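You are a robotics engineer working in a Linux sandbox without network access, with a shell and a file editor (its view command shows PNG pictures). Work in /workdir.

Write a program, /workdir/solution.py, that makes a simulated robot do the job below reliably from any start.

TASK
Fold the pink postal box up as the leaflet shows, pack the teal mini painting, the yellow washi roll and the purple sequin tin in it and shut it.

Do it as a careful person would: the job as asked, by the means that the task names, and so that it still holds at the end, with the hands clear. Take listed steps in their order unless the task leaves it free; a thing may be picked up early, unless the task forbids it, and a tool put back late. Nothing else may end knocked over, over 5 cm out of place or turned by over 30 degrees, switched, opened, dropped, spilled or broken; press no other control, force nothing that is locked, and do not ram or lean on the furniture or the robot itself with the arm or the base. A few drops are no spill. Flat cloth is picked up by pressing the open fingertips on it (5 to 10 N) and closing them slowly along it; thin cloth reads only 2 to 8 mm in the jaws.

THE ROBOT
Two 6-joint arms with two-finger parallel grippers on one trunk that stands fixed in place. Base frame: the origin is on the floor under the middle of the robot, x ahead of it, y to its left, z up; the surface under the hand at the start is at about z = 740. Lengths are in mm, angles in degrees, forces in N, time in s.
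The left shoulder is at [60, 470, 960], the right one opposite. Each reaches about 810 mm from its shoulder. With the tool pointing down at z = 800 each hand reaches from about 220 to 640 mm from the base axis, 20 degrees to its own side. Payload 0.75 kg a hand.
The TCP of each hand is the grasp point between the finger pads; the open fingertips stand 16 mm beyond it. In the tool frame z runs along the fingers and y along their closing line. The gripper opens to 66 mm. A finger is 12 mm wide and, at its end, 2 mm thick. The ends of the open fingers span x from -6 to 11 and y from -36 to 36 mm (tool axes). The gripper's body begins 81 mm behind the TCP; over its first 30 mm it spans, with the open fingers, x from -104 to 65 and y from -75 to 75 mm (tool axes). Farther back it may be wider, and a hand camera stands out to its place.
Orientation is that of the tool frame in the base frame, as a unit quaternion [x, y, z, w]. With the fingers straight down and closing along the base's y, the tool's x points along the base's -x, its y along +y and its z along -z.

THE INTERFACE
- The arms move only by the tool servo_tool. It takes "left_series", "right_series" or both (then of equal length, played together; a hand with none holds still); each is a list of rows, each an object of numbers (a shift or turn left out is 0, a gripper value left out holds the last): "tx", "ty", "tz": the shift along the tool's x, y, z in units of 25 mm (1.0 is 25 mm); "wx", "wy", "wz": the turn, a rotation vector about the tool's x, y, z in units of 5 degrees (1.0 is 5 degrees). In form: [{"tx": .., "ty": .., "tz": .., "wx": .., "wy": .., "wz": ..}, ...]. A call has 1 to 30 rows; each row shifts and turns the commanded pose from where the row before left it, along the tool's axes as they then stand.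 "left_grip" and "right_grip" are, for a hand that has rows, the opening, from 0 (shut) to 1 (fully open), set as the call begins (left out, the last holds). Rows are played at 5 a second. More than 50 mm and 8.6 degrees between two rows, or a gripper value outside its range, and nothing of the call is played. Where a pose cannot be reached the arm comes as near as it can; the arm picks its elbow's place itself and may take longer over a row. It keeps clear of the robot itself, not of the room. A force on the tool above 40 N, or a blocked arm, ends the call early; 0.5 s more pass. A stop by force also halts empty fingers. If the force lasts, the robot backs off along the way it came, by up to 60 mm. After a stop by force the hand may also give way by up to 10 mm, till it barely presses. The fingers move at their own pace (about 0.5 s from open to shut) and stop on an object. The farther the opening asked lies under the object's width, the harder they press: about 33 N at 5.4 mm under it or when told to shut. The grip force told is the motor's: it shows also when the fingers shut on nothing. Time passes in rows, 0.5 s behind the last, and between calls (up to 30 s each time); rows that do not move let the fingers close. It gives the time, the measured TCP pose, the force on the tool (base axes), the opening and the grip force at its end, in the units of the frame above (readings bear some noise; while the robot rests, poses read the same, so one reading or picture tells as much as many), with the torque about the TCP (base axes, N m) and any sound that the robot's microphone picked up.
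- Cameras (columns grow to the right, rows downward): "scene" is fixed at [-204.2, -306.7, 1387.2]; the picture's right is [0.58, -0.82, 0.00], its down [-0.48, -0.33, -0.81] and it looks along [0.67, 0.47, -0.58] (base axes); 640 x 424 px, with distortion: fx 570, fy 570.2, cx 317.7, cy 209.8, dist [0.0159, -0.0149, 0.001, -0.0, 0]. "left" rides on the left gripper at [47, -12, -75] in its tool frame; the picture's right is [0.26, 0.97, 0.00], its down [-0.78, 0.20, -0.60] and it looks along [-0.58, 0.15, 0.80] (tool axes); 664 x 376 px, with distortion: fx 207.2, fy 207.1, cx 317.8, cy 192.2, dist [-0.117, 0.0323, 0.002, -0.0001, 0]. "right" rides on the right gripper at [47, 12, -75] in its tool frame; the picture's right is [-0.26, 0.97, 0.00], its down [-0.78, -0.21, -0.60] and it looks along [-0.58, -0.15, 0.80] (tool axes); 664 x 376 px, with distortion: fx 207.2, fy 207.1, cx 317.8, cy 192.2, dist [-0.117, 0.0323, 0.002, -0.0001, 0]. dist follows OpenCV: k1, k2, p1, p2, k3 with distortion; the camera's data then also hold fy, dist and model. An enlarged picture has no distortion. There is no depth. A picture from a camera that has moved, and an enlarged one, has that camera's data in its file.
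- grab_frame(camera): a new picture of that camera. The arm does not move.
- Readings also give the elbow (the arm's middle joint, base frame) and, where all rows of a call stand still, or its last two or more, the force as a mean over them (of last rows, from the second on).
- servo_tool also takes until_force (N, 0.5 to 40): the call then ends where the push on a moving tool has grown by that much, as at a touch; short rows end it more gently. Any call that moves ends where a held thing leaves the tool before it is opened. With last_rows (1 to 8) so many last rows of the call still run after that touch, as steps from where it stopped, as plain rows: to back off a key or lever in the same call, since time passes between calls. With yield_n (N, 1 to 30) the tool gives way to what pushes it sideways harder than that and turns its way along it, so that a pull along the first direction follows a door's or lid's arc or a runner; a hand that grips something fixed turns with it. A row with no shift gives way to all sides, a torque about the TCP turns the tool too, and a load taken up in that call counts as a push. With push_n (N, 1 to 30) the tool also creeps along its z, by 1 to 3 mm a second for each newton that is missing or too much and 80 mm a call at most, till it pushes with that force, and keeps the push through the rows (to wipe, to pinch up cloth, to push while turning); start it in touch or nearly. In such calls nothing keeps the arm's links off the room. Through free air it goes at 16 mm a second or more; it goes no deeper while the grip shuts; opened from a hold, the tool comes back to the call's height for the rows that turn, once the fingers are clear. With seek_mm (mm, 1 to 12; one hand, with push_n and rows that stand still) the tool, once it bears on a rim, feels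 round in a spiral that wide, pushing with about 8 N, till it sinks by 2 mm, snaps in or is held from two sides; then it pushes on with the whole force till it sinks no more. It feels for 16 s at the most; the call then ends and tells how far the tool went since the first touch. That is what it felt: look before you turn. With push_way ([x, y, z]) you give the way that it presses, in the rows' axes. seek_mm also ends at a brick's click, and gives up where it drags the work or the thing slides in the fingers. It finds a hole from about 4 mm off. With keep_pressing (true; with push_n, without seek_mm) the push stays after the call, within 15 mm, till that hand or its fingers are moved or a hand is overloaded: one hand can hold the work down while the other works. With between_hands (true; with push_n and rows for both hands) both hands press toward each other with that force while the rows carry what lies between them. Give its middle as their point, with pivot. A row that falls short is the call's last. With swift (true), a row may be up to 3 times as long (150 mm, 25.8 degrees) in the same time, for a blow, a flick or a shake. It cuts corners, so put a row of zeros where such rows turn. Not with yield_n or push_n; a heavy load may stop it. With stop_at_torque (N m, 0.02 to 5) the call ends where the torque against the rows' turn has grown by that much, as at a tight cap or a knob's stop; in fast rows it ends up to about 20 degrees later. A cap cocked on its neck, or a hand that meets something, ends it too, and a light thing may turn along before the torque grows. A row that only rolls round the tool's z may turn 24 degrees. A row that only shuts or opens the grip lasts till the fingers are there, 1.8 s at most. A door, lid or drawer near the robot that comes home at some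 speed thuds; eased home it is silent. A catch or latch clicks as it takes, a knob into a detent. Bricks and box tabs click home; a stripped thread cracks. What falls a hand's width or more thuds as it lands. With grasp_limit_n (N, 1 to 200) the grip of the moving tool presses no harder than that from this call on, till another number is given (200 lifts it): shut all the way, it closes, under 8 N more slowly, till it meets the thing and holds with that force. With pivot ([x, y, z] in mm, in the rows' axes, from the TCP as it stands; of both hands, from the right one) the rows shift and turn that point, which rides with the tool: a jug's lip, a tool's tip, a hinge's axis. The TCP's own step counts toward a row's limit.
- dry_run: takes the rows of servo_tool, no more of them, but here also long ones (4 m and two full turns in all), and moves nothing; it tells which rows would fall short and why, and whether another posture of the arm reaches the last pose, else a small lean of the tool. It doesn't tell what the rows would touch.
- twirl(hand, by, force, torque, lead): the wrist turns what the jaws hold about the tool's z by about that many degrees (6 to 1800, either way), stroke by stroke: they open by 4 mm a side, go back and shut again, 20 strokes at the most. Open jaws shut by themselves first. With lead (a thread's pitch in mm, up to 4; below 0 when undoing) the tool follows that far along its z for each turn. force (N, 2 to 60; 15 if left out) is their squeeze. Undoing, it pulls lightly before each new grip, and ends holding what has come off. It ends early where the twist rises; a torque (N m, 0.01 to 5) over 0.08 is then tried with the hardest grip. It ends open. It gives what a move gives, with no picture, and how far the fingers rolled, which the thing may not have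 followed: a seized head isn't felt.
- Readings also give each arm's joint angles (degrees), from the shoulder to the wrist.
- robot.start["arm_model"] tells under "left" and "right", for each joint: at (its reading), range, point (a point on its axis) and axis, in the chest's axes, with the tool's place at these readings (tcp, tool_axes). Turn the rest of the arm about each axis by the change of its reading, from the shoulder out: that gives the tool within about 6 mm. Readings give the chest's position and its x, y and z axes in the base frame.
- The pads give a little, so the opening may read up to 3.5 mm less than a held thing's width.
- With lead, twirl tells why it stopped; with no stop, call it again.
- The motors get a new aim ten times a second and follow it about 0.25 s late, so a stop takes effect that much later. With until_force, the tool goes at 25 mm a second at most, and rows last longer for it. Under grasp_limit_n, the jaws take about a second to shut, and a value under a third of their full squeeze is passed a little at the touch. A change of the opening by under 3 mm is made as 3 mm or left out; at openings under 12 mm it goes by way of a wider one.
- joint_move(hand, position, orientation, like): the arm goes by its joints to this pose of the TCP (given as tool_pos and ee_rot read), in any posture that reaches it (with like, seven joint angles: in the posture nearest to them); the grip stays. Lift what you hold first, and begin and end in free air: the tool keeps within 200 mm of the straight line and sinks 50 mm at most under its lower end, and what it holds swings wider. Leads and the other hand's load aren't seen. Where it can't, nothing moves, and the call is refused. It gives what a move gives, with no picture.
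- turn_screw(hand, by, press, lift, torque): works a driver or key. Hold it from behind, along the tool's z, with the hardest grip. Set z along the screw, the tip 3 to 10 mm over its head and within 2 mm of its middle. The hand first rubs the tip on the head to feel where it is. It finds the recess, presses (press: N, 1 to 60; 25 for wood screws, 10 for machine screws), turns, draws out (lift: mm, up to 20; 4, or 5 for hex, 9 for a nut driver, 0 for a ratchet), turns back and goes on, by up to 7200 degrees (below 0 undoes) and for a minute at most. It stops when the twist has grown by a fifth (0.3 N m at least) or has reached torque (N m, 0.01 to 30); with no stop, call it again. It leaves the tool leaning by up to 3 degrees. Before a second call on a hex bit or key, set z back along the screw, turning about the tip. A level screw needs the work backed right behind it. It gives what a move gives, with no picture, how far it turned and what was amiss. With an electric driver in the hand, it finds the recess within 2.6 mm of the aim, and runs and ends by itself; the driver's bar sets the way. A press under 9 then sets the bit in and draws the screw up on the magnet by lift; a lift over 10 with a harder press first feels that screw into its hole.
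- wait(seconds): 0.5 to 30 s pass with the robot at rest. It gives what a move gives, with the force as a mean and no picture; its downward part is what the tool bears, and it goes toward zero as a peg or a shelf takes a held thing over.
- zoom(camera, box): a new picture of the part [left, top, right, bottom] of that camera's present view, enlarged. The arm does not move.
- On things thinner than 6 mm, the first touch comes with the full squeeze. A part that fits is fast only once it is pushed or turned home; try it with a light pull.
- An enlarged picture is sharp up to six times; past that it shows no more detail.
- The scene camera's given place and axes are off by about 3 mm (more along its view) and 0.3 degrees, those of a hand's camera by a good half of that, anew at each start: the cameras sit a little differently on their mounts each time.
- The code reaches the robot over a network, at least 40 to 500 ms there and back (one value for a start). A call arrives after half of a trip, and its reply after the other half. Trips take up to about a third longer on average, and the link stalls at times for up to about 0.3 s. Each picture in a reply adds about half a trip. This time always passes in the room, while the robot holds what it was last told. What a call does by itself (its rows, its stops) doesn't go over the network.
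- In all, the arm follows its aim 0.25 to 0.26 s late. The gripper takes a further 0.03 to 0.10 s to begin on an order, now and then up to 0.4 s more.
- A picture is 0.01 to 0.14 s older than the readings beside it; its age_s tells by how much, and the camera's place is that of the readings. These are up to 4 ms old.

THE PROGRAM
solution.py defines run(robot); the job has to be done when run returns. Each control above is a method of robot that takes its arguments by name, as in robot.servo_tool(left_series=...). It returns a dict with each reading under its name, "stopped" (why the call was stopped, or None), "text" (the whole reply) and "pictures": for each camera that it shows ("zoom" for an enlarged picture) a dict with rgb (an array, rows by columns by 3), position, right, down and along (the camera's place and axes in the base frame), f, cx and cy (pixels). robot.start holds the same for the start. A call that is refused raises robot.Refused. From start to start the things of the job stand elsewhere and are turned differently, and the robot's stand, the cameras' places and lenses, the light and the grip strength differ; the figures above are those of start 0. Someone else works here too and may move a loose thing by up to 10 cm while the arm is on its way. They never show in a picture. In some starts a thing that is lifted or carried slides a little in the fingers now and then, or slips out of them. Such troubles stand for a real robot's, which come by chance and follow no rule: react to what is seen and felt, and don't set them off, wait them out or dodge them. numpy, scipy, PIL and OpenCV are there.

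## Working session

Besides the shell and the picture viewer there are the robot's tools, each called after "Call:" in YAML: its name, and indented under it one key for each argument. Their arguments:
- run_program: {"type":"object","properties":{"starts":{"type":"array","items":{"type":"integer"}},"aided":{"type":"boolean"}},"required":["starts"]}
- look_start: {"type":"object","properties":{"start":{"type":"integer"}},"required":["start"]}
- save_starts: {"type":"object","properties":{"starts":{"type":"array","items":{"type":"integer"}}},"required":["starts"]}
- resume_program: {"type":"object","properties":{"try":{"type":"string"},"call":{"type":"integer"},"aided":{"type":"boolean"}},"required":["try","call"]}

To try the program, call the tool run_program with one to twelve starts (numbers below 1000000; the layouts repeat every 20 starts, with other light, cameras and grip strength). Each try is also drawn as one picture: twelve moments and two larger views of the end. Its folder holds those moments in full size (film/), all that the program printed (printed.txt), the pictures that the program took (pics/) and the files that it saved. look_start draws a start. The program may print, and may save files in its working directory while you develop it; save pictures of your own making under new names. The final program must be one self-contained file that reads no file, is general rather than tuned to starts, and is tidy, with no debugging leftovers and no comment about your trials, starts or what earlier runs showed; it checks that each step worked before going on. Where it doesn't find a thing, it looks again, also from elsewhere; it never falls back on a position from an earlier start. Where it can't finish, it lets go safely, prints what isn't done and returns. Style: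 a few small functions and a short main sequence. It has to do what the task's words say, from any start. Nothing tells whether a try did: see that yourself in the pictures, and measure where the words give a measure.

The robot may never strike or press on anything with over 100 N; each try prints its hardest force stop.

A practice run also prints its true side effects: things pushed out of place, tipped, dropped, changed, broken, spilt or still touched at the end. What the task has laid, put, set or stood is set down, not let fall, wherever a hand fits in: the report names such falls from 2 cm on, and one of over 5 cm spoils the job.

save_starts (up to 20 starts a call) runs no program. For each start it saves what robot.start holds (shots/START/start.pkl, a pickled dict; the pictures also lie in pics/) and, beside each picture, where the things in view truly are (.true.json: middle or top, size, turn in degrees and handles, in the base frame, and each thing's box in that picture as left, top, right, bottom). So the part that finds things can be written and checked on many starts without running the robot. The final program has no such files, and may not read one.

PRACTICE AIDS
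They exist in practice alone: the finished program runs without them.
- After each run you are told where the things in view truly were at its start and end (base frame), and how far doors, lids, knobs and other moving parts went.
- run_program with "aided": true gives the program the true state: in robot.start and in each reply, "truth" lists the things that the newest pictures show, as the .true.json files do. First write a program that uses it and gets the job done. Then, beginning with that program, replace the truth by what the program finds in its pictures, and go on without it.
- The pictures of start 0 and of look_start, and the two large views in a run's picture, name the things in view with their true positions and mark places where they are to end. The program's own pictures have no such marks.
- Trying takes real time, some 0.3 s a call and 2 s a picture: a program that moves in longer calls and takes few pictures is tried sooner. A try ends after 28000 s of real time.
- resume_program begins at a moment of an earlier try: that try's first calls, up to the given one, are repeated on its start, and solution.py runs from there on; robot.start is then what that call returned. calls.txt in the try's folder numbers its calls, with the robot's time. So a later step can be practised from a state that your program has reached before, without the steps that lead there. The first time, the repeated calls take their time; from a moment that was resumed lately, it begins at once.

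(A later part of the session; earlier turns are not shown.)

Call:
run_program:
  starts: [1000,1001,1002,1003,1004,1005,1006,1007,1008,1009]

```text
start 1000: the program ran to its end; ended at 1232 s after 476 calls; force stops 0; side effects: none; picture: runs/092_start1000/film.png
truly, at the start (base frame, mm): pink postal box middle [420.0, 243.0, 749.0], turned 0.0 degrees; teal mini painting middle [411.0, -80.0, 756.0], turned -2.0 degrees; pink postal box inside top [420.0, 245.0, 751.0], turned 0.0 degrees; yellow washi roll middle [310.0, -14.0, 756.0], turned -49.0 degrees; purple sequin tin middle [381.0, -186.0, 752.0], turned -7.0 degrees; pink postal box left front ear middle [313.0, 151.0, 749.0], turned to -0.0 degrees (shut 90.0, open 0.0); pink postal box front wall middle [420.0, 142.0, 749.0], turned to -0.0 degrees (shut 90.0, open 0.0); pink postal box left side middle [313.0, 243.0, 749.0], turned to -0.0 degrees (shut 90.0, open 0.0); parcel project board middle [405.0, 250.0, 744.0], turned -90.0 degrees; pink postal box wall top middle [420.0, 103.0, 749.0], turned to 0.0 degrees (shut 90.0, open 0.0); pink postal box inner wall middle [420.0, 65.0, 749.0], turned to 0.0 degrees (shut 90.0, open 0.0); pink postal box left back ear middle [313.0, 336.0, 749.0], turned to 0.0 degrees (shut 90.0, open 0.0); pink postal box back wall middle [420.0, 345.0, 749.0], turned to -0.0 degrees (shut 90.0, open 0.0); pink postal box right front ear middle [526.0, 151.0, 749.0], turned to -0.0 degrees (shut 90.0, open 0.0); pink postal box right side middle [527.0, 244.0, 749.0], turned to -0.0 degrees (shut 90.0, open 0.0); pink postal box right back ear middle [526.0, 336.0, 749.0], turned to 0.0 degrees (shut 90.0, open 0.0)
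truly, at the end (base frame, mm): pink postal box middle [390.0, 215.0, 749.0], turned 0.0 degrees; pink postal box inside top [390.0, 217.0, 751.0], turned 0.0 degrees; pink postal box back wall middle [391.0, 282.0, 785.0], turned to 88.3 degrees (shut 90.0, open 0.0); pink postal box lid middle [390.0, 222.0, 819.0], turned to 92.5 degrees (shut 90.0, open 0.0); pink postal box left lid wing middle [324.0, 220.0, 794.0], turned to 91.3 degrees (shut 90.0, open 0.0); pink postal box left side middle [320.0, 215.0, 785.0], turned to 91.0 degrees (shut 90.0, open 0.0); parcel project board middle [405.0, 250.0, 744.0], turned -90.0 degrees; pink postal box right lid wing middle [457.0, 219.0, 794.0], turned to 91.7 degrees (shut 90.0, open 0.0)
truly, parts that move: pink postal box left front ear turns from 90 (shut) to 0 (open) degrees: -0 at the start, -27.8 to 157.4 on the way, 89.6 at the end; pink postal box front wall turns from 90 (shut) to 0 (open) degrees: -0 at the start, -1.2 to 90.4 on the way, 89.7 at the end; pink postal box left side turns from 90 (shut) to 0 (open) degrees: -0 at the start, -0 to 148.6 on the way, 91 at the end; pink postal box wall top turns from 90 (shut) to 0 (open) degrees: 0 at the start, -0.1 to 97.1 on the way, 79.9 at the end; pink postal box inner wall turns from 90 (shut) to 0 (open) degrees: 0 at the start, 0 to 110.4 on the way, 99.4 at the end; pink postal box left back ear turns from 90 (shut) to 0 (open) degrees: 0 at the start, -28.1 to 156.8 on the way, 90.5 at the end; pink postal box back wall turns from 90 (shut) to 0 (open) degrees: -0 at the start, -2.4 to 90.4 on the way, 88.3 at the end; pink postal box right front ear turns from 90 (shut) to 0 (open) degrees: -0 at the start, -27.1 to 157.9 on the way, 89.6 at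 the end
The box is folded, packed and shut.

start 1001: the program ran to its end; ended at 1276 s after 493 calls; force stops 0; side effects: none; picture: runs/092_start1001/film.png
truly, at the start (base frame, mm): pink postal box middle [405.0, 175.0, 749.0], turned 0.0 degrees; teal mini painting middle [544.0, -137.0, 756.0], turned -18.0 degrees; pink postal box inside top [405.0, 176.0, 751.0], turned 0.0 degrees; yellow washi roll middle [309.0, -152.0, 756.0], turned 83.0 degrees; purple sequin tin middle [502.0, -5.0, 756.0], turned -164.0 degrees; pink postal box left front ear middle [298.0, 83.0, 749.0], turned to -0.0 degrees (shut 90.0, open 0.0); pink postal box left side middle [299.0, 175.0, 749.0], turned to -0.0 degrees (shut 90.0, open 0.0); pink postal box front wall middle [405.0, 73.0, 749.0], turned to -0.0 degrees (shut 90.0, open 0.0); parcel project board middle [390.0, 181.0, 744.0], turned -90.0 degrees; pink postal box wall top middle [404.0, 35.0, 749.0], turned to 0.0 degrees (shut 90.0, open 0.0); pink postal box inner wall middle [404.0, -3.0, 749.0], turned to 0.0 degrees (shut 90.0, open 0.0); pink postal box left back ear middle [299.0, 268.0, 749.0], turned to 0.0 degrees (shut 90.0, open 0.0); pink postal box back wall middle [406.0, 276.0, 749.0], turned to -0.0 degrees (shut 90.0, open 0.0); pink postal box right front ear middle [511.0, 81.0, 749.0], turned to -0.0 degrees (shut 90.0, open 0.0); pink postal box right side middle [512.0, 174.0, 749.0], turned to -0.0 degrees (shut 90.0, open 0.0); pink postal box right back ear middle [512.0, 267.0, 749.0], turned to 0.0 degrees (shut 90.0, open 0.0)
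truly, at the end (base frame, mm): pink postal box middle [395.0, 227.0, 750.0], turned 0.0 degrees; pink postal box back wall middle [395.0, 295.0, 785.0], turned to 88.3 degrees (shut 90.0, open 0.0); folded teal t-shirt middle [571.0, -659.0, 770.0], turned -89.0 degrees; pink postal box lid middle [395.0, 234.0, 818.0], turned to 93.2 degrees (shut 90.0, open 0.0); pink postal box left lid wing middle [329.0, 232.0, 793.0], turned to 91.4 degrees (shut 90.0, open 0.0); folded teal t-shirt middle [576.0, -654.0, 750.0], turned -91.0 degrees; pink postal box left side middle [324.0, 227.0, 785.0], turned to 90.5 degrees (shut 90.0, open 0.0)
truly, parts that move: pink postal box left front ear turns from 90 (shut) to 0 (open) degrees: -0 at the start, -27.8 to 157.2 on the way, 89.6 at the end; pink postal box left side turns from 90 (shut) to 0 (open) degrees: -0 at the start, -0 to 148.4 on the way, 90.5 at the end; pink postal box front wall turns from 90 (shut) to 0 (open) degrees: -0 at the start, -1.7 to 90.4 on the way, 89.6 at the end; pink postal box wall top turns from 90 (shut) to 0 (open) degrees: 0 at the start, -0.1 to 97.7 on the way, 94.8 at the end; pink postal box inner wall turns from 90 (shut) to 0 (open) degrees: 0 at the start, 0 to 110.3 on the way, 84.6 at the end; pink postal box left back ear turns from 90 (shut) to 0 (open) degrees: 0 at the start, -27.8 to 159.7 on the way, 90.5 at the end; pink postal box back wall turns from 90 (shut) to 0 (open) degrees: -0 at the start, -2 to 90.4 on the way, 88.3 at the end; pink postal box right front ear turns from 90 (shut) to 0 (open) degrees: -0 at the start, -23.5 to 158.2 on the way, 89.6 at the end
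The box is folded, packed and shut.

start 1002: the program ran to its end; ended at 1116 s after 495 calls; force stops 0; side effects: none; picture: runs/092_start1002/film.png
truly, at the start (base frame, mm): pink postal box middle [464.0, 196.0, 749.0], turned 0.0 degrees; teal mini painting middle [567.0, -118.0, 756.0], turned -128.0 degrees; pink postal box inside top [464.0, 198.0, 751.0], turned 0.0 degrees; yellow washi roll middle [578.0, 19.0, 756.0], turned -15.0 degrees; purple sequin tin middle [459.0, -77.0, 756.0], turned -126.0 degrees; pink postal box inner wall middle [464.0, 18.0, 749.0], turned to 0.0 degrees (shut 90.0, open 0.0); pink postal box wall top middle [464.0, 56.0, 749.0], turned to 0.0 degrees (shut 90.0, open 0.0); pink postal box left front ear middle [358.0, 103.0, 749.0], turned to -0.0 degrees (shut 90.0, open 0.0); pink postal box front wall middle [464.0, 94.0, 749.0], turned to -0.0 degrees (shut 90.0, open 0.0); pink postal box left back ear middle [357.0, 288.0, 749.0], turned to 0.0 degrees (shut 90.0, open 0.0); pink postal box left side middle [357.0, 196.0, 749.0], turned to -0.0 degrees (shut 90.0, open 0.0); pink postal box back wall middle [463.0, 298.0, 749.0], turned to -0.0 degrees (shut 90.0, open 0.0); parcel project board middle [449.0, 203.0, 744.0], turned -90.0 degrees; pink postal box left lid wing middle [371.0, 397.0, 749.0], turned to 0.0 degrees (shut 90.0, open 0.0); pink postal box lid middle [463.0, 394.0, 749.0], turned to -0.0 degrees (shut 90.0, open 0.0); pink postal box right back ear middle [570.0, 289.0, 749.0], turned to 0.0 degrees (shut 90.0, open 0.0)
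truly, at the end (base frame, mm): pink postal box middle [398.0, 214.0, 750.0], turned 0.0 degrees; pink postal box left back ear middle [356.0, 278.0, 784.0], turned to 90.3 degrees (shut 90.0, open 0.0); pink postal box back wall middle [398.0, 282.0, 785.0], turned to 88.3 degrees (shut 90.0, open 0.0); folded teal t-shirt middle [621.0, -609.0, 770.0], turned -89.0 degrees; pink postal box lid middle [398.0, 222.0, 818.0], turned to 93.2 degrees (shut 90.0, open 0.0); pink postal box left lid wing middle [331.0, 219.0, 793.0], turned to 91.0 degrees (shut 90.0, open 0.0); folded teal t-shirt middle [626.0, -604.0, 750.0], turned -91.0 degrees; pink postal box left side middle [327.0, 215.0, 785.0], turned to 90.5 degrees (shut 90.0, open 0.0)
truly, parts that move: pink postal box inner wall turns from 90 (shut) to 0 (open) degrees: 0 at the start, 0 to 110 on the way, 84.7 at the end; pink postal box wall top turns from 90 (shut) to 0 (open) degrees: 0 at the start, -0.1 to 97.3 on the way, 94.7 at the end; pink postal box left front ear turns from 90 (shut) to 0 (open) degrees: -0 at the start, -24.8 to 157 on the way, 89.6 at the end; pink postal box front wall turns from 90 (shut) to 0 (open) degrees: -0 at the start, -1.5 to 90.4 on the way, 89.6 at the end; pink postal box left back ear turns from 90 (shut) to 0 (open) degrees: 0 at the start, -25 to 156.1 on the way, 90.3 at the end; pink postal box left side turns from 90 (shut) to 0 (open) degrees: -0 at the start, -0 to 147.1 on the way, 90.5 at the end; pink postal box back wall turns from 90 (shut) to 0 (open) degrees: -0 at the start, -3.2 to 90.4 on the way, 88.3 at the end; pink postal box left lid wing turns from 90 (shut) to 0 (open) degrees: 0 at the start, -1.7 to 154.7 on the way, 91 at the end
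The box is folded, packed and shut.

start 1003: the program ran to its end; ended at 1155 s after 493 calls; force stops 0; side effects: none; picture: runs/092_start1003/film.png
truly, at the start (base frame, mm): pink postal box middle [406.0, 126.0, 749.0], turned -1.0 degrees; teal mini painting middle [530.0, -172.0, 756.0], turned 134.0 degrees; pink postal box inside top [406.0, 128.0, 751.0], turned -1.0 degrees; yellow washi roll middle [316.0, -191.0, 756.0], turned 122.0 degrees; purple sequin tin middle [452.0, -272.0, 756.0], turned -128.0 degrees; pink postal box left side middle [300.0, 127.0, 749.0], turned to -0.0 degrees (shut 90.0, open 0.0); pink postal box left front ear middle [299.0, 35.0, 749.0], turned to -0.0 degrees (shut 90.0, open 0.0); pink postal box left back ear middle [301.0, 220.0, 749.0], turned to 0.0 degrees (shut 90.0, open 0.0); parcel project board middle [391.0, 133.0, 744.0], turned -91.0 degrees; pink postal box front wall middle [405.0, 24.0, 749.0], turned to -0.0 degrees (shut 90.0, open 0.0); pink postal box inner wall middle [404.0, -52.0, 749.0], turned to 0.0 degrees (shut 90.0, open 0.0); pink postal box wall top middle [405.0, -14.0, 749.0], turned to 0.0 degrees (shut 90.0, open 0.0); pink postal box back wall middle [407.0, 228.0, 749.0], turned to -0.0 degrees (shut 90.0, open 0.0); pink postal box left lid wing middle [317.0, 329.0, 749.0], turned to 0.0 degrees (shut 90.0, open 0.0); pink postal box right side middle [513.0, 125.0, 749.0], turned to -0.0 degrees (shut 90.0, open 0.0); pink postal box right front ear middle [512.0, 32.0, 749.0], turned to -0.0 degrees (shut 90.0, open 0.0)
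truly, at the end (base frame, mm): pink postal box middle [398.0, 211.0, 750.0], turned 0.0 degrees; pink postal box inside top [398.0, 213.0, 751.0], turned 0.0 degrees; pink postal box back wall middle [398.0, 279.0, 785.0], turned to 88.2 degrees (shut 90.0, open 0.0); pink postal box lid middle [398.0, 218.0, 819.0], turned to 92.5 degrees (shut 90.0, open 0.0); pink postal box left lid wing middle [331.0, 216.0, 794.0], turned to 91.3 degrees (shut 90.0, open 0.0); pink postal box left side middle [327.0, 211.0, 785.0], turned to 90.4 degrees (shut 90.0, open 0.0)
truly, parts that move: pink postal box left side turns from 90 (shut) to 0 (open) degrees: -0 at the start, -0 to 147.6 on the way, 90.4 at the end; pink postal box left front ear turns from 90 (shut) to 0 (open) degrees: -0 at the start, -26.3 to 157.3 on the way, 89.6 at the end; pink postal box left back ear turns from 90 (shut) to 0 (open) degrees: 0 at the start, -26.5 to 159.1 on the way, 90 at the end; pink postal box front wall turns from 90 (shut) to 0 (open) degrees: -0 at the start, -1.1 to 90.4 on the way, 89.6 at the end; pink postal box inner wall turns from 90 (shut) to 0 (open) degrees: 0 at the start, 0 to 110.3 on the way, 84.6 at the end; pink postal box wall top turns from 90 (shut) to 0 (open) degrees: 0 at the start, -0.1 to 97.3 on the way, 94.8 at the end; pink postal box back wall turns from 90 (shut) to 0 (open) degrees: -0 at the start, -2.9 to 90.5 on the way, 88.2 at the end; pink postal box left lid wing turns from 90 (shut) to 0 (open) degrees: 0 at the start, 0 to 154.8 on the way, 91.3 at the end
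The box is folded, packed and shut.

start 1004: the program ran to its end; ended at 1147 s after 498 calls; force stops 0; side effects: none; picture: runs/092_start1004/film.png
truly, at the start (base frame, mm): pink postal box middle [457.0, 131.0, 749.0], turned 0.0 degrees; teal mini painting middle [581.0, -217.0, 756.0], turned -52.0 degrees; pink postal box inside top [457.0, 133.0, 751.0], turned 0.0 degrees; yellow washi roll middle [563.0, -99.0, 756.0], turned -47.0 degrees; purple sequin tin middle [399.0, -202.0, 756.0], turned 160.0 degrees; pink postal box left side middle [350.0, 131.0, 749.0], turned to -0.0 degrees (shut 90.0, open 0.0); pink postal box left front ear middle [350.0, 39.0, 749.0], turned to -0.0 degrees (shut 90.0, open 0.0); pink postal box left back ear middle [350.0, 224.0, 749.0], turned to 0.0 degrees (shut 90.0, open 0.0); parcel project board middle [442.0, 138.0, 744.0], turned -90.0 degrees; pink postal box front wall middle [457.0, 29.0, 749.0], turned to -0.0 degrees (shut 90.0, open 0.0); pink postal box wall top middle [457.0, -9.0, 749.0], turned to 0.0 degrees (shut 90.0, open 0.0); pink postal box inner wall middle [457.0, -47.0, 749.0], turned to 0.0 degrees (shut 90.0, open 0.0); pink postal box back wall middle [457.0, 233.0, 749.0], turned to -0.0 degrees (shut 90.0, open 0.0); pink postal box right side middle [564.0, 131.0, 749.0], turned to -0.0 degrees (shut 90.0, open 0.0); pink postal box right front ear middle [563.0, 38.0, 749.0], turned to -0.0 degrees (shut 90.0, open 0.0); pink postal box left lid wing middle [365.0, 333.0, 749.0], turned to 0.0 degrees (shut 90.0, open 0.0)
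truly, at the end (base frame, mm): pink postal box middle [400.0, 208.0, 749.0], turned 0.0 degrees; teal mini painting middle [378.0, 190.0, 759.0], turned 91.0 degrees; pink postal box back wall middle [400.0, 276.0, 785.0], turned to 88.3 degrees (shut 90.0, open 0.0); pink postal box lid middle [400.0, 216.0, 819.0], turned to 92.4 degrees (shut 90.0, open 0.0); pink postal box left lid wing middle [333.0, 213.0, 794.0], turned to 89.6 degrees (shut 90.0, open 0.0); pink postal box left side middle [329.0, 209.0, 785.0], turned to 90.4 degrees (shut 90.0, open 0.0)
truly, parts that move: pink postal box left side turns from 90 (shut) to 0 (open) degrees: -0 at the start, -0 to 147.1 on the way, 90.4 at the end; pink postal box left front ear turns from 90 (shut) to 0 (open) degrees: -0 at the start, -25 to 157.1 on the way, 89.6 at the end; pink postal box left back ear turns from 90 (shut) to 0 (open) degrees: 0 at the start, -25.2 to 158.7 on the way, 90.1 at the end; pink postal box front wall turns from 90 (shut) to 0 (open) degrees: -0 at the start, -2.3 to 90.4 on the way, 89.6 at the end; pink postal box wall top turns from 90 (shut) to 0 (open) degrees: 0 at the start, -0.1 to 97.5 on the way, 94.2 at the end; pink postal box inner wall turns from 90 (shut) to 0 (open) degrees: 0 at the start, 0 to 110 on the way, 85.2 at the end; pink postal box back wall turns from 90 (shut) to 0 (open) degrees: -0 at the start, -3 to 90.4 on the way, 88.3 at the end; pink postal box right side turns from 90 (shut) to 0 (open) degrees: -0 at the start, -0 to 146.2 on the way, 89.8 at the end
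The box is folded, packed and shut.

start 1005: the program ran to its end; ended at 1415 s after 517 calls; force stops 0; side effects: none; picture: runs/092_start1005/film.png
truly, at the start (base frame, mm): pink postal box middle [455.0, 266.0, 749.0], turned -1.0 degrees; teal mini painting middle [389.0, -133.0, 756.0], turned -173.0 degrees; pink postal box inside top [455.0, 267.0, 751.0], turned -1.0 degrees; yellow washi roll middle [382.0, 11.0, 756.0], turned 11.0 degrees; purple sequin tin middle [355.0, -58.0, 756.0], turned 83.0 degrees; pink postal box inner wall middle [453.0, 88.0, 749.0], turned to 0.0 degrees (shut 90.0, open 0.0); pink postal box wall top middle [453.0, 126.0, 749.0], turned to 0.0 degrees (shut 90.0, open 0.0); pink postal box left side middle [348.0, 267.0, 749.0], turned to -0.0 degrees (shut 90.0, open 0.0); pink postal box left front ear middle [347.0, 174.0, 749.0], turned to -0.0 degrees (shut 90.0, open 0.0); pink postal box front wall middle [454.0, 164.0, 749.0], turned to -0.0 degrees (shut 90.0, open 0.0); parcel project board middle [440.0, 273.0, 744.0], turned -91.0 degrees; pink postal box left back ear middle [349.0, 360.0, 749.0], turned to 0.0 degrees (shut 90.0, open 0.0); pink postal box back wall middle [456.0, 367.0, 749.0], turned to -0.0 degrees (shut 90.0, open 0.0); pink postal box right side middle [562.0, 265.0, 749.0], turned to -0.0 degrees (shut 90.0, open 0.0); pink postal box right front ear middle [560.0, 172.0, 749.0], turned to -0.0 degrees (shut 90.0, open 0.0); pink postal box left lid wing middle [365.0, 468.0, 749.0], turned to 0.0 degrees (shut 90.0, open 0.0)
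truly, at the end (base frame, mm): pink postal box middle [391.0, 206.0, 749.0], turned -1.0 degrees; pink postal box inside top [391.0, 208.0, 751.0], turned -1.0 degrees; pink postal box left lid wing middle [325.0, 211.0, 794.0], turned to 90.8 degrees (shut 90.0, open 0.0); pink postal box left side middle [320.0, 207.0, 785.0], turned to 90.5 degrees (shut 90.0, open 0.0); pink postal box left back ear middle [351.0, 270.0, 784.0], turned to 90.3 degrees (shut 90.0, open 0.0); pink postal box lid middle [391.0, 213.0, 819.0], turned to 92.0 degrees (shut 90.0, open 0.0); pink postal box back wall middle [392.0, 274.0, 785.0], turned to 88.2 degrees (shut 90.0, open 0.0); pink postal box wall top middle [390.0, 143.0, 819.0], turned to 94.2 degrees (shut 90.0, open 0.0); pink postal box lid flap middle [390.0, 151.0, 789.0], turned to 87.9 degrees (shut 90.0, open 0.0); pink postal box inner wall middle [390.0, 147.0, 784.0], turned to 85.2 degrees (shut 90.0, open 0.0); pink postal box front wall middle [390.0, 139.0, 785.0], turned to 89.6 degrees (shut 90.0, open 0.0); pink postal box right back ear middle [435.0, 269.0, 785.0], turned to 90.0 degrees (shut 90.0, open 0.0); pink postal box right lid wing middle [458.0, 209.0, 794.0], turned to 90.7 degrees (shut 90.0, open 0.0)
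truly, parts that move: pink postal box inner wall turns from 90 (shut) to 0 (open) degrees: 0 at the start, 0 to 109.8 on the way, 85.2 at the end; pink postal box wall top turns from 90 (shut) to 0 (open) degrees: 0 at the start, -0.1 to 96.8 on the way, 94.2 at the end; pink postal box left side turns from 90 (shut) to 0 (open) degrees: -0 at the start, -0 to 148.2 on the way, 90.5 at the end; pink postal box left front ear turns from 90 (shut) to 0 (open) degrees: -0 at the start, -27.8 to 157.6 on the way, 89.6 at the end; pink postal box front wall turns from 90 (shut) to 0 (open) degrees: -0 at the start, -3.5 to 90.4 on the way, 89.6 at the end; pink postal box left back ear turns from 90 (shut) to 0 (open) degrees: 0 at the start, -27.8 to 158.2 on the way, 90.3 at the end; pink postal box back wall turns from 90 (shut) to 0 (open) degrees: -0 at the start, -3 to 90.4 on the way, 88.2 at the end; pink postal box right side turns from 90 (shut) to 0 (open) degrees: -0 at the start, -0 to 147.3 on the way, 89.7 at the end
The box is folded, packed and shut.

start 1006: the program ran to its end; ended at 1287 s after 514 calls; force stops 0; side effects: none; picture: runs/092_start1006/film.png
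truly, at the start (base frame, mm): pink postal box middle [456.0, 88.0, 749.0], turned 0.0 degrees; teal mini painting middle [528.0, -248.0, 756.0], turned -18.0 degrees; pink postal box inside top [456.0, 90.0, 751.0], turned 0.0 degrees; yellow washi roll middle [607.0, -195.0, 756.0], turned 98.0 degrees; purple sequin tin middle [344.0, -131.0, 756.0], turned -107.0 degrees; pink postal box left side middle [349.0, 89.0, 749.0], turned to -0.0 degrees (shut 90.0, open 0.0); pink postal box inner wall middle [455.0, -90.0, 749.0], turned to 0.0 degrees (shut 90.0, open 0.0); pink postal box left front ear middle [349.0, -4.0, 749.0], turned to -0.0 degrees (shut 90.0, open 0.0); pink postal box left back ear middle [350.0, 181.0, 749.0], turned to 0.0 degrees (shut 90.0, open 0.0); pink postal box wall top middle [455.0, -52.0, 749.0], turned to 0.0 degrees (shut 90.0, open 0.0); pink postal box front wall middle [455.0, -14.0, 749.0], turned to -0.0 degrees (shut 90.0, open 0.0); parcel project board middle [441.0, 95.0, 744.0], turned -90.0 degrees; pink postal box back wall middle [456.0, 190.0, 749.0], turned to -0.0 degrees (shut 90.0, open 0.0); pink postal box left lid wing middle [365.0, 290.0, 749.0], turned to 0.0 degrees (shut 90.0, open 0.0); pink postal box right front ear middle [562.0, -5.0, 749.0], turned to -0.0 degrees (shut 90.0, open 0.0); pink postal box lid middle [457.0, 286.0, 749.0], turned to -0.0 degrees (shut 90.0, open 0.0)
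truly, at the end (base frame, mm): pink postal box middle [396.0, 190.0, 749.0], turned 0.0 degrees; pink postal box back wall middle [397.0, 257.0, 785.0], turned to 88.3 degrees (shut 90.0, open 0.0); pink postal box lid middle [396.0, 197.0, 817.0], turned to 93.7 degrees (shut 90.0, open 0.0); pink postal box left lid wing middle [330.0, 195.0, 792.0], turned to 91.4 degrees (shut 90.0, open 0.0); pink postal box left side middle [325.0, 190.0, 785.0], turned to 90.9 degrees (shut 90.0, open 0.0)
truly, parts that move: pink postal box left side turns from 90 (shut) to 0 (open) degrees: -0 at the start, -0 to 148.5 on the way, 90.9 at the end; pink postal box inner wall turns from 90 (shut) to 0 (open) degrees: 0 at the start, 0 to 110.4 on the way, 97.6 at the end; pink postal box left front ear turns from 90 (shut) to 0 (open) degrees: -0 at the start, -27.8 to 157 on the way, 89.6 at the end; pink postal box left back ear turns from 90 (shut) to 0 (open) degrees: 0 at the start, -27.8 to 155.1 on the way, 90.7 at the end; pink postal box wall top turns from 90 (shut) to 0 (open) degrees: 0 at the start, -0.1 to 96.8 on the way, 81.7 at the end; pink postal box front wall turns from 90 (shut) to 0 (open) degrees: -0 at the start, -5.4 to 90.4 on the way, 89.7 at the end; pink postal box back wall turns from 90 (shut) to 0 (open) degrees: -0 at the start, -4.8 to 90.4 on the way, 88.3 at the end; pink postal box left lid wing turns from 90 (shut) to 0 (open) degrees: 0 at the start, 0 to 154.3 on the way, 91.4 at the end
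The box is folded, packed and shut.

start 1007: the program ran to its end; ended at 1121 s after 489 calls; force stops 0; side effects: none; picture: runs/092_start1007/film.png
truly, at the start (base frame, mm): pink postal box middle [407.0, 137.0, 749.0], turned -1.0 degrees; teal mini painting middle [304.0, -144.0, 756.0], turned 95.0 degrees; pink postal box inside top [407.0, 139.0, 751.0], turned -1.0 degrees; yellow washi roll middle [456.0, -269.0, 756.0], turned -95.0 degrees; purple sequin tin middle [442.0, -175.0, 756.0], turned 77.0 degrees; pink postal box left side middle [300.0, 139.0, 749.0], turned to -0.0 degrees (shut 90.0, open 0.0); pink postal box inner wall middle [404.0, -41.0, 749.0], turned to 0.0 degrees (shut 90.0, open 0.0); pink postal box left front ear middle [299.0, 46.0, 749.0], turned to -0.0 degrees (shut 90.0, open 0.0); pink postal box wall top middle [405.0, -3.0, 749.0], turned to 0.0 degrees (shut 90.0, open 0.0); pink postal box left back ear middle [302.0, 232.0, 749.0], turned to 0.0 degrees (shut 90.0, open 0.0); parcel project board middle [392.0, 144.0, 744.0], turned -91.0 degrees; pink postal box front wall middle [405.0, 35.0, 749.0], turned to -0.0 degrees (shut 90.0, open 0.0); pink postal box back wall middle [409.0, 239.0, 749.0], turned to -0.0 degrees (shut 90.0, open 0.0); pink postal box left lid wing middle [318.0, 340.0, 749.0], turned to 0.0 degrees (shut 90.0, open 0.0); pink postal box right front ear middle [512.0, 43.0, 749.0], turned to -0.0 degrees (shut 90.0, open 0.0); pink postal box right side middle [514.0, 135.0, 749.0], turned to -0.0 degrees (shut 90.0, open 0.0)
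truly, at the end (base frame, mm): pink postal box middle [398.0, 207.0, 749.0], turned 0.0 degrees; pink postal box left back ear middle [357.0, 270.0, 784.0], turned to 90.4 degrees (shut 90.0, open 0.0); pink postal box back wall middle [398.0, 274.0, 785.0], turned to 88.3 degrees (shut 90.0, open 0.0); pink postal box lid middle [398.0, 214.0, 819.0], turned to 92.4 degrees (shut 90.0, open 0.0); pink postal box left lid wing middle [332.0, 211.0, 794.0], turned to 91.8 degrees (shut 90.0, open 0.0); pink postal box right back ear middle [440.0, 270.0, 785.0], turned to 90.0 degrees (shut 90.0, open 0.0); pink postal box left side middle [327.0, 206.0, 785.0], turned to 90.4 degrees (shut 90.0, open 0.0); pink postal box right lid wing middle [465.0, 211.0, 794.0], turned to 91.6 degrees (shut 90.0, open 0.0)
truly, parts that move: pink postal box left side turns from 90 (shut) to 0 (open) degrees: -0 at the start, -0 to 147 on the way, 90.4 at the end; pink postal box inner wall turns from 90 (shut) to 0 (open) degrees: 0 at the start, 0 to 110.2 on the way, 97.4 at the end; pink postal box left front ear turns from 90 (shut) to 0 (open) degrees: -0 at the start, -24.7 to 157.4 on the way, 89.6 at the end; pink postal box wall top turns from 90 (shut) to 0 (open) degrees: 0 at the start, -0.1 to 98.1 on the way, 82 at the end; pink postal box left back ear turns from 90 (shut) to 0 (open) degrees: 0 at the start, -24.9 to 158 on the way, 90.4 at the end; pink postal box front wall turns from 90 (shut) to 0 (open) degrees: -0 at the start, -1.8 to 90.4 on the way, 89.7 at the end; pink postal box back wall turns from 90 (shut) to 0 (open) degrees: -0 at the start, -3.4 to 90.5 on the way, 88.3 at the end; pink postal box left lid wing turns from 90 (shut) to 0 (open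) degrees: 0 at the start, -2.8 to 155.7 on the way, 91.8 at the end
The box is folded, packed and shut.

start 1008: the program ran to its end; ended at 1226 s after 534 calls; force stops 0; side effects: none; picture: runs/092_start1008/film.png
truly, at the start (base frame, mm): pink postal box middle [405.0, 254.0, 749.0], turned 0.0 degrees; teal mini painting middle [356.0, -155.0, 756.0], turned -39.0 degrees; pink postal box inside top [405.0, 256.0, 751.0], turned 0.0 degrees; yellow washi roll middle [383.0, -64.0, 756.0], turned -38.0 degrees; purple sequin tin middle [522.0, -116.0, 756.0], turned -164.0 degrees; parcel project board middle [390.0, 261.0, 744.0], turned -90.0 degrees; pink postal box right side middle [512.0, 255.0, 749.0], turned to -0.0 degrees (shut 90.0, open 0.0); pink postal box front wall middle [406.0, 153.0, 749.0], turned to -0.0 degrees (shut 90.0, open 0.0); pink postal box back wall middle [405.0, 356.0, 749.0], turned to -0.0 degrees (shut 90.0, open 0.0); pink postal box right front ear middle [513.0, 163.0, 749.0], turned to -0.0 degrees (shut 90.0, open 0.0); pink postal box right back ear middle [511.0, 348.0, 749.0], turned to 0.0 degrees (shut 90.0, open 0.0); pink postal box wall top middle [406.0, 114.0, 749.0], turned to 0.0 degrees (shut 90.0, open 0.0); pink postal box left side middle [299.0, 254.0, 749.0], turned to -0.0 degrees (shut 90.0, open 0.0); pink postal box left front ear middle [300.0, 161.0, 749.0], turned to -0.0 degrees (shut 90.0, open 0.0); pink postal box left back ear middle [298.0, 346.0, 749.0], turned to 0.0 degrees (shut 90.0, open 0.0); pink postal box inner wall middle [407.0, 76.0, 749.0], turned to 0.0 degrees (shut 90.0, open 0.0)
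truly, at the end (base frame, mm): teal mini painting middle [381.0, 204.0, 759.0], turned -90.0 degrees; pink postal box back wall middle [405.0, 293.0, 785.0], turned to 88.2 degrees (shut 90.0, open 0.0); pink postal box lid middle [405.0, 232.0, 820.0], turned to 91.7 degrees (shut 90.0, open 0.0); pink postal box left lid wing middle [338.0, 230.0, 795.0], turned to 91.5 degrees (shut 90.0, open 0.0); pink postal box left side middle [334.0, 226.0, 785.0], turned to 91.0 degrees (shut 90.0, open 0.0); parcel project board middle [391.0, 261.0, 744.0], turned -90.0 degrees; pink postal box right lid wing middle [471.0, 229.0, 795.0], turned to 91.9 degrees (shut 90.0, open 0.0)
truly, parts that move: pink postal box right side turns from 90 (shut) to 0 (open) degrees: -0 at the start, -0.1 to 146.6 on the way, 89.7 at the end; pink postal box front wall turns from 90 (shut) to 0 (open) degrees: -0 at the start, -1.1 to 90.4 on the way, 89.7 at the end; pink postal box back wall turns from 90 (shut) to 0 (open) degrees: -0 at the start, -2.7 to 90.4 on the way, 88.2 at the end; pink postal box right front ear turns from 90 (shut) to 0 (open) degrees: -0 at the start, -23.5 to 157.4 on the way, 89.6 at the end; pink postal box right back ear turns from 90 (shut) to 0 (open) degrees: 0 at the start, -23.7 to 159.1 on the way, 90 at the end; pink postal box wall top turns from 90 (shut) to 0 (open) degrees: 0 at the start, -0.1 to 97.1 on the way, 81.9 at the end; pink postal box left side turns from 90 (shut) to 0 (open) degrees: -0 at the start, -0 to 147.6 on the way, 91 at the end; pink postal box left front ear turns from 90 (shut) to 0 (open) degrees: -0 at the start, -26.4 to 157.7 on the way, 89.6 at the end
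pack purple sequin tin: the purple sequin tin is not in the right hand
shut_lid: the box was not found in the pictures
The box is folded, packed and shut.

start 1009: the program ran to its end; ended at 1367 s after 517 calls; force stops 0; side effects: none; picture: runs/092_start1009/film.png
truly, at the start (base frame, mm): pink postal box middle [360.0, 220.0, 749.0], turned -1.0 degrees; teal mini painting middle [316.0, -201.0, 754.0], turned -110.0 degrees; pink postal box inside top [360.0, 222.0, 751.0], turned -1.0 degrees; yellow washi roll middle [352.0, -104.0, 756.0], turned 89.0 degrees; purple sequin tin middle [485.0, -137.0, 756.0], turned -167.0 degrees; parcel project board middle [345.0, 227.0, 744.0], turned -91.0 degrees; pink postal box back wall middle [362.0, 322.0, 749.0], turned to -0.0 degrees (shut 90.0, open 0.0); pink postal box left side middle [253.0, 222.0, 749.0], turned to -0.0 degrees (shut 90.0, open 0.0); pink postal box right side middle [466.0, 218.0, 749.0], turned to -0.0 degrees (shut 90.0, open 0.0); pink postal box left back ear middle [255.0, 315.0, 749.0], turned to 0.0 degrees (shut 90.0, open 0.0); pink postal box front wall middle [358.0, 118.0, 749.0], turned to -0.0 degrees (shut 90.0, open 0.0); pink postal box right back ear middle [468.0, 311.0, 749.0], turned to 0.0 degrees (shut 90.0, open 0.0); pink postal box inner wall middle [356.0, 42.0, 749.0], turned to 0.0 degrees (shut 90.0, open 0.0); pink postal box left front ear middle [251.0, 130.0, 749.0], turned to -0.0 degrees (shut 90.0, open 0.0); pink postal box wall top middle [357.0, 80.0, 749.0], turned to 0.0 degrees (shut 90.0, open 0.0); pink postal box right front ear middle [464.0, 125.0, 749.0], turned to -0.0 degrees (shut 90.0, open 0.0)
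truly, at the end (base frame, mm): pink postal box middle [363.0, 224.0, 749.0], turned 0.0 degrees; folded teal t-shirt middle [521.0, -609.0, 770.0], turned -89.0 degrees; folded teal t-shirt middle [526.0, -604.0, 750.0], turned -91.0 degrees; pink postal box back wall middle [362.0, 291.0, 785.0], turned to 88.3 degrees (shut 90.0, open 0.0); pink postal box lid middle [363.0, 231.0, 817.0], turned to 93.9 degrees (shut 90.0, open 0.0); pink postal box left lid wing middle [296.0, 228.0, 792.0], turned to 91.5 degrees (shut 90.0, open 0.0); pink postal box left side middle [291.0, 223.0, 785.0], turned to 90.4 degrees (shut 90.0, open 0.0); pink postal box right lid wing middle [429.0, 229.0, 792.0], turned to 91.3 degrees (shut 90.0, open 0.0); pink postal box wall top middle [363.0, 160.0, 820.0], turned to 81.8 degrees (shut 90.0, open 0.0); pink postal box right side middle [434.0, 224.0, 785.0], turned to 89.9 degrees (shut 90.0, open 0.0); parcel project board middle [345.0, 227.0, 744.0], turned -91.0 degrees
truly, parts that move: pink postal box back wall turns from 90 (shut) to 0 (open) degrees: -0 at the start, -1.3 to 90.4 on the way, 88.3 at the end; pink postal box left side turns from 90 (shut) to 0 (open) degrees: -0 at the start, -0 to 149.2 on the way, 90.4 at the end; pink postal box right side turns from 90 (shut) to 0 (open) degrees: -0 at the start, -0 to 146.3 on the way, 89.9 at the end; pink postal box left back ear turns from 90 (shut) to 0 (open) degrees: 0 at the start, -30.6 to 157.8 on the way, 90.4 at the end; pink postal box front wall turns from 90 (shut) to 0 (open) degrees: -0 at the start, -1.8 to 90.4 on the way, 89.7 at the end; pink postal box right back ear turns from 90 (shut) to 0 (open) degrees: 0 at the start, -22.8 to 159.2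 on the way, 90.3 at the end; pink postal box inner wall turns from 90 (shut) to 0 (open) degrees: 0 at the start, 0 to 110.1 on the way, 97.5 at the end; pink postal box left front ear turns from 90 (shut) to 0 (open) degrees: -0 at the start, -30.3 to 156.2 on the way, 89.6 at the end
pack teal mini painting: the teal mini painting is not in the left hand
The box is folded, packed and shut.
```

```bash
cd /workdir && cp solution.py solution_092.py && ls runs/092_start1008 runs/092_start1008/film && ls runs/092_start1008/pics | tail -30 && tail -70 runs/092_start1008/calls.txt | cut -c1-170
```

```text
runs/092_start1008:
calls.txt
film
film.png
pics
printed.txt
solution.py

runs/092_start1008/film:
00_0s.png
01_33s.png
02_103s.png
03_145s.png
04_208s.png
05_318s.png
06_516s.png
07_717s.png
08_862s.png
09_948s.png
10_1098s.png
11_1226s.png
516_left.json
516_left.png
520_left.json
520_left.png
526_left.json
526_left.png
528_left.json
528_left.png
529_right.json
529_right.png
530_zoom.json
530_zoom.png
549_left.json
549_left.png
550_right.json
550_right.png
551_zoom.json
551_zoom.png
556_left.json
556_left.png
557_right.json
557_right.png
558_zoom.json
558_zoom.png
578_left.json
578_left.png
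579_right.json
579_right.png
580_zoom.json
580_zoom.png
465 1037.2 s servo_tool
466 1037.2 s grab_frame
467 1042.7 s servo_tool
468 1042.8 s grab_frame
469 1044.8 s servo_tool
470 1044.9 s grab_frame
471 1047.0 s servo_tool
472 1049.2 s servo_tool
473 1052.8 s servo_tool
474 1052.9 s grab_frame
475 1054.4 s servo_tool
476 1055.8 s servo_tool
477 1057.0 s servo_tool
478 1058.4 s servo_tool
479 1061.2 s servo_tool
480 1061.2 s grab_frame
481 1064.9 s servo_tool
482 1064.9 s grab_frame
483 1065.1 s grab_frame
484 1065.2 s zoom
485 1074.2 s servo_tool
486 1076.6 s servo_tool
487 1077.8 s servo_tool
488 1080.8 s servo_tool
489 1085.2 s servo_tool
490 1091.5 s servo_tool
491 1097.8 s servo_tool
492 1103.3 s wait
493 1106.9 s servo_tool
494 1109.9 s servo_tool
495 1111.4 s servo_tool
496 1115.6 s servo_tool
497 1117.6 s servo_tool
498 1121.4 s servo_tool
499 1128.0 s servo_tool
500 1130.0 s servo_tool
501 1136.0 s servo_tool
502 1136.0 s grab_frame
503 1136.1 s grab_frame
504 1136.3 s zoom
505 1138.4 s servo_tool
506 1139.6 s servo_tool
507 1143.4 s servo_tool
508 1147.2 s servo_tool
509 1147.3 s grab_frame
510 1147.4 s grab_frame
511 1147.5 s zoom
512 1156.2 s servo_tool
513 1158.6 s servo_tool
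514 1159.8 s servo_tool
515 1163.4 s servo_tool
516 1167.8 s servo_tool
517 1174.0 s servo_tool
518 1180.4 s servo_tool
519 1185.9 s wait
520 1189.5 s servo_tool
521 1192.5 s servo_tool
522 1193.9 s servo_tool
523 1198.1 s servo_tool
524 1200.1 s servo_tool
525 1203.9 s servo_tool
526 1210.5 s servo_tool
527 1212.5 s servo_tool
528 1218.5 s servo_tool
529 1218.5 s grab_frame
530 1218.7 s grab_frame
531 1218.8 s zoom
532 1221.0 s servo_tool
533 1222.2 s servo_tool
534 1226.0 s servo_tool
```

View /workdir/runs/092_start1008/film.png

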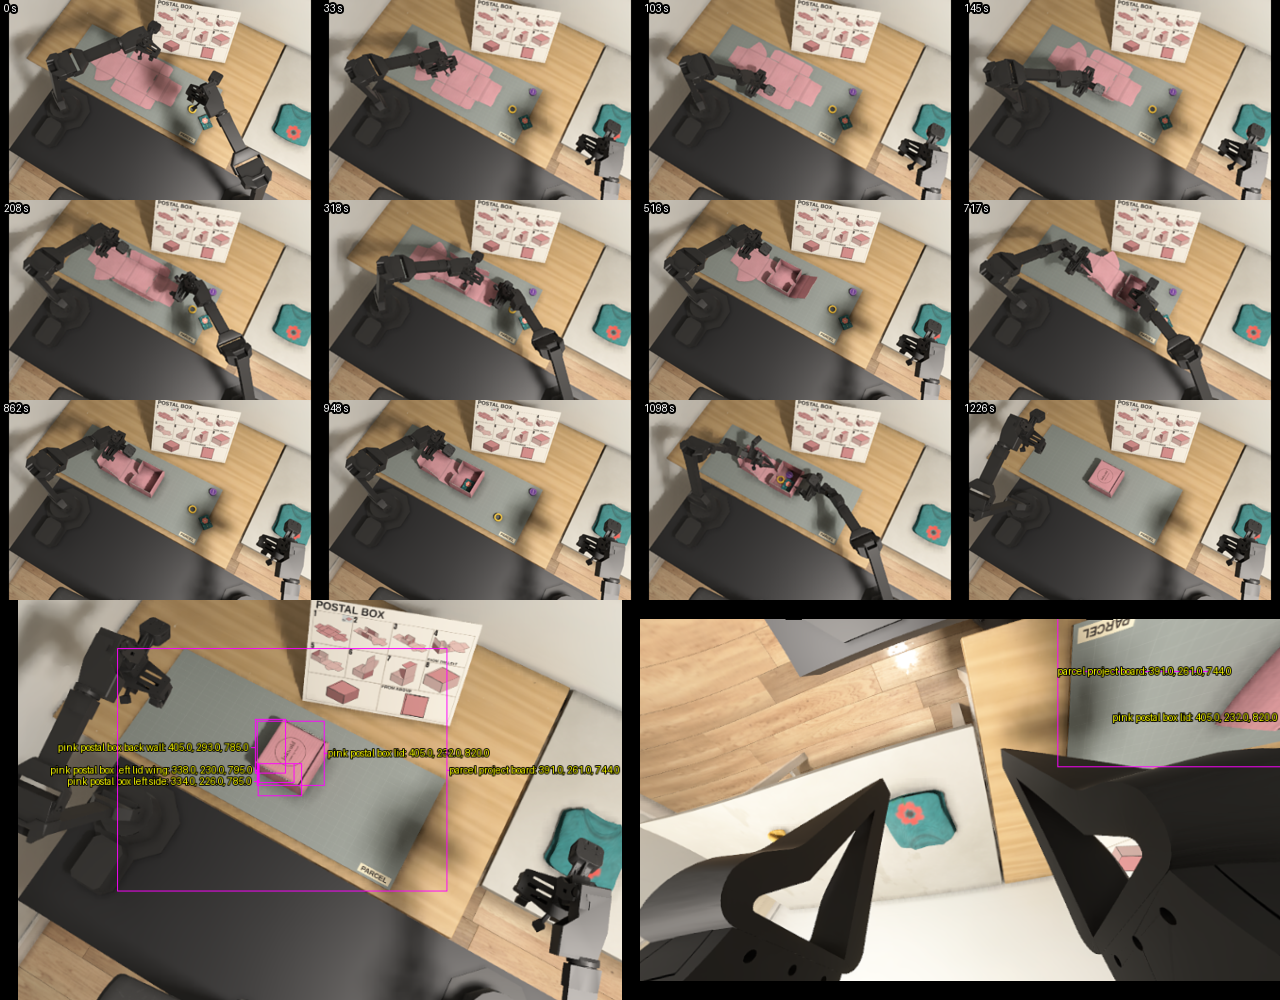

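```bash
cd /workdir && python3 - <<'E'
from PIL import Image
d='runs/092_start1008/pics/'
rows=[('549_left','550_right','551_zoom'),('556_left','557_right','558_zoom'),('578_left','579_right','580_zoom')]
W=Image.new('RGB',(1700,3*380))
for i,r in enumerate(rows):
    x=0
    for n in r:
        im=Image.open(d+n+'.png').convert('RGB'); im=im.resize((int(im.width*376/im.height),376))
        if 'right' in n: im=im.resize((500,283))
        W.paste(im,(x,380*i)); x+=im.width
W.save('/tmp/o.png')
E
```

```text
(no output)
```

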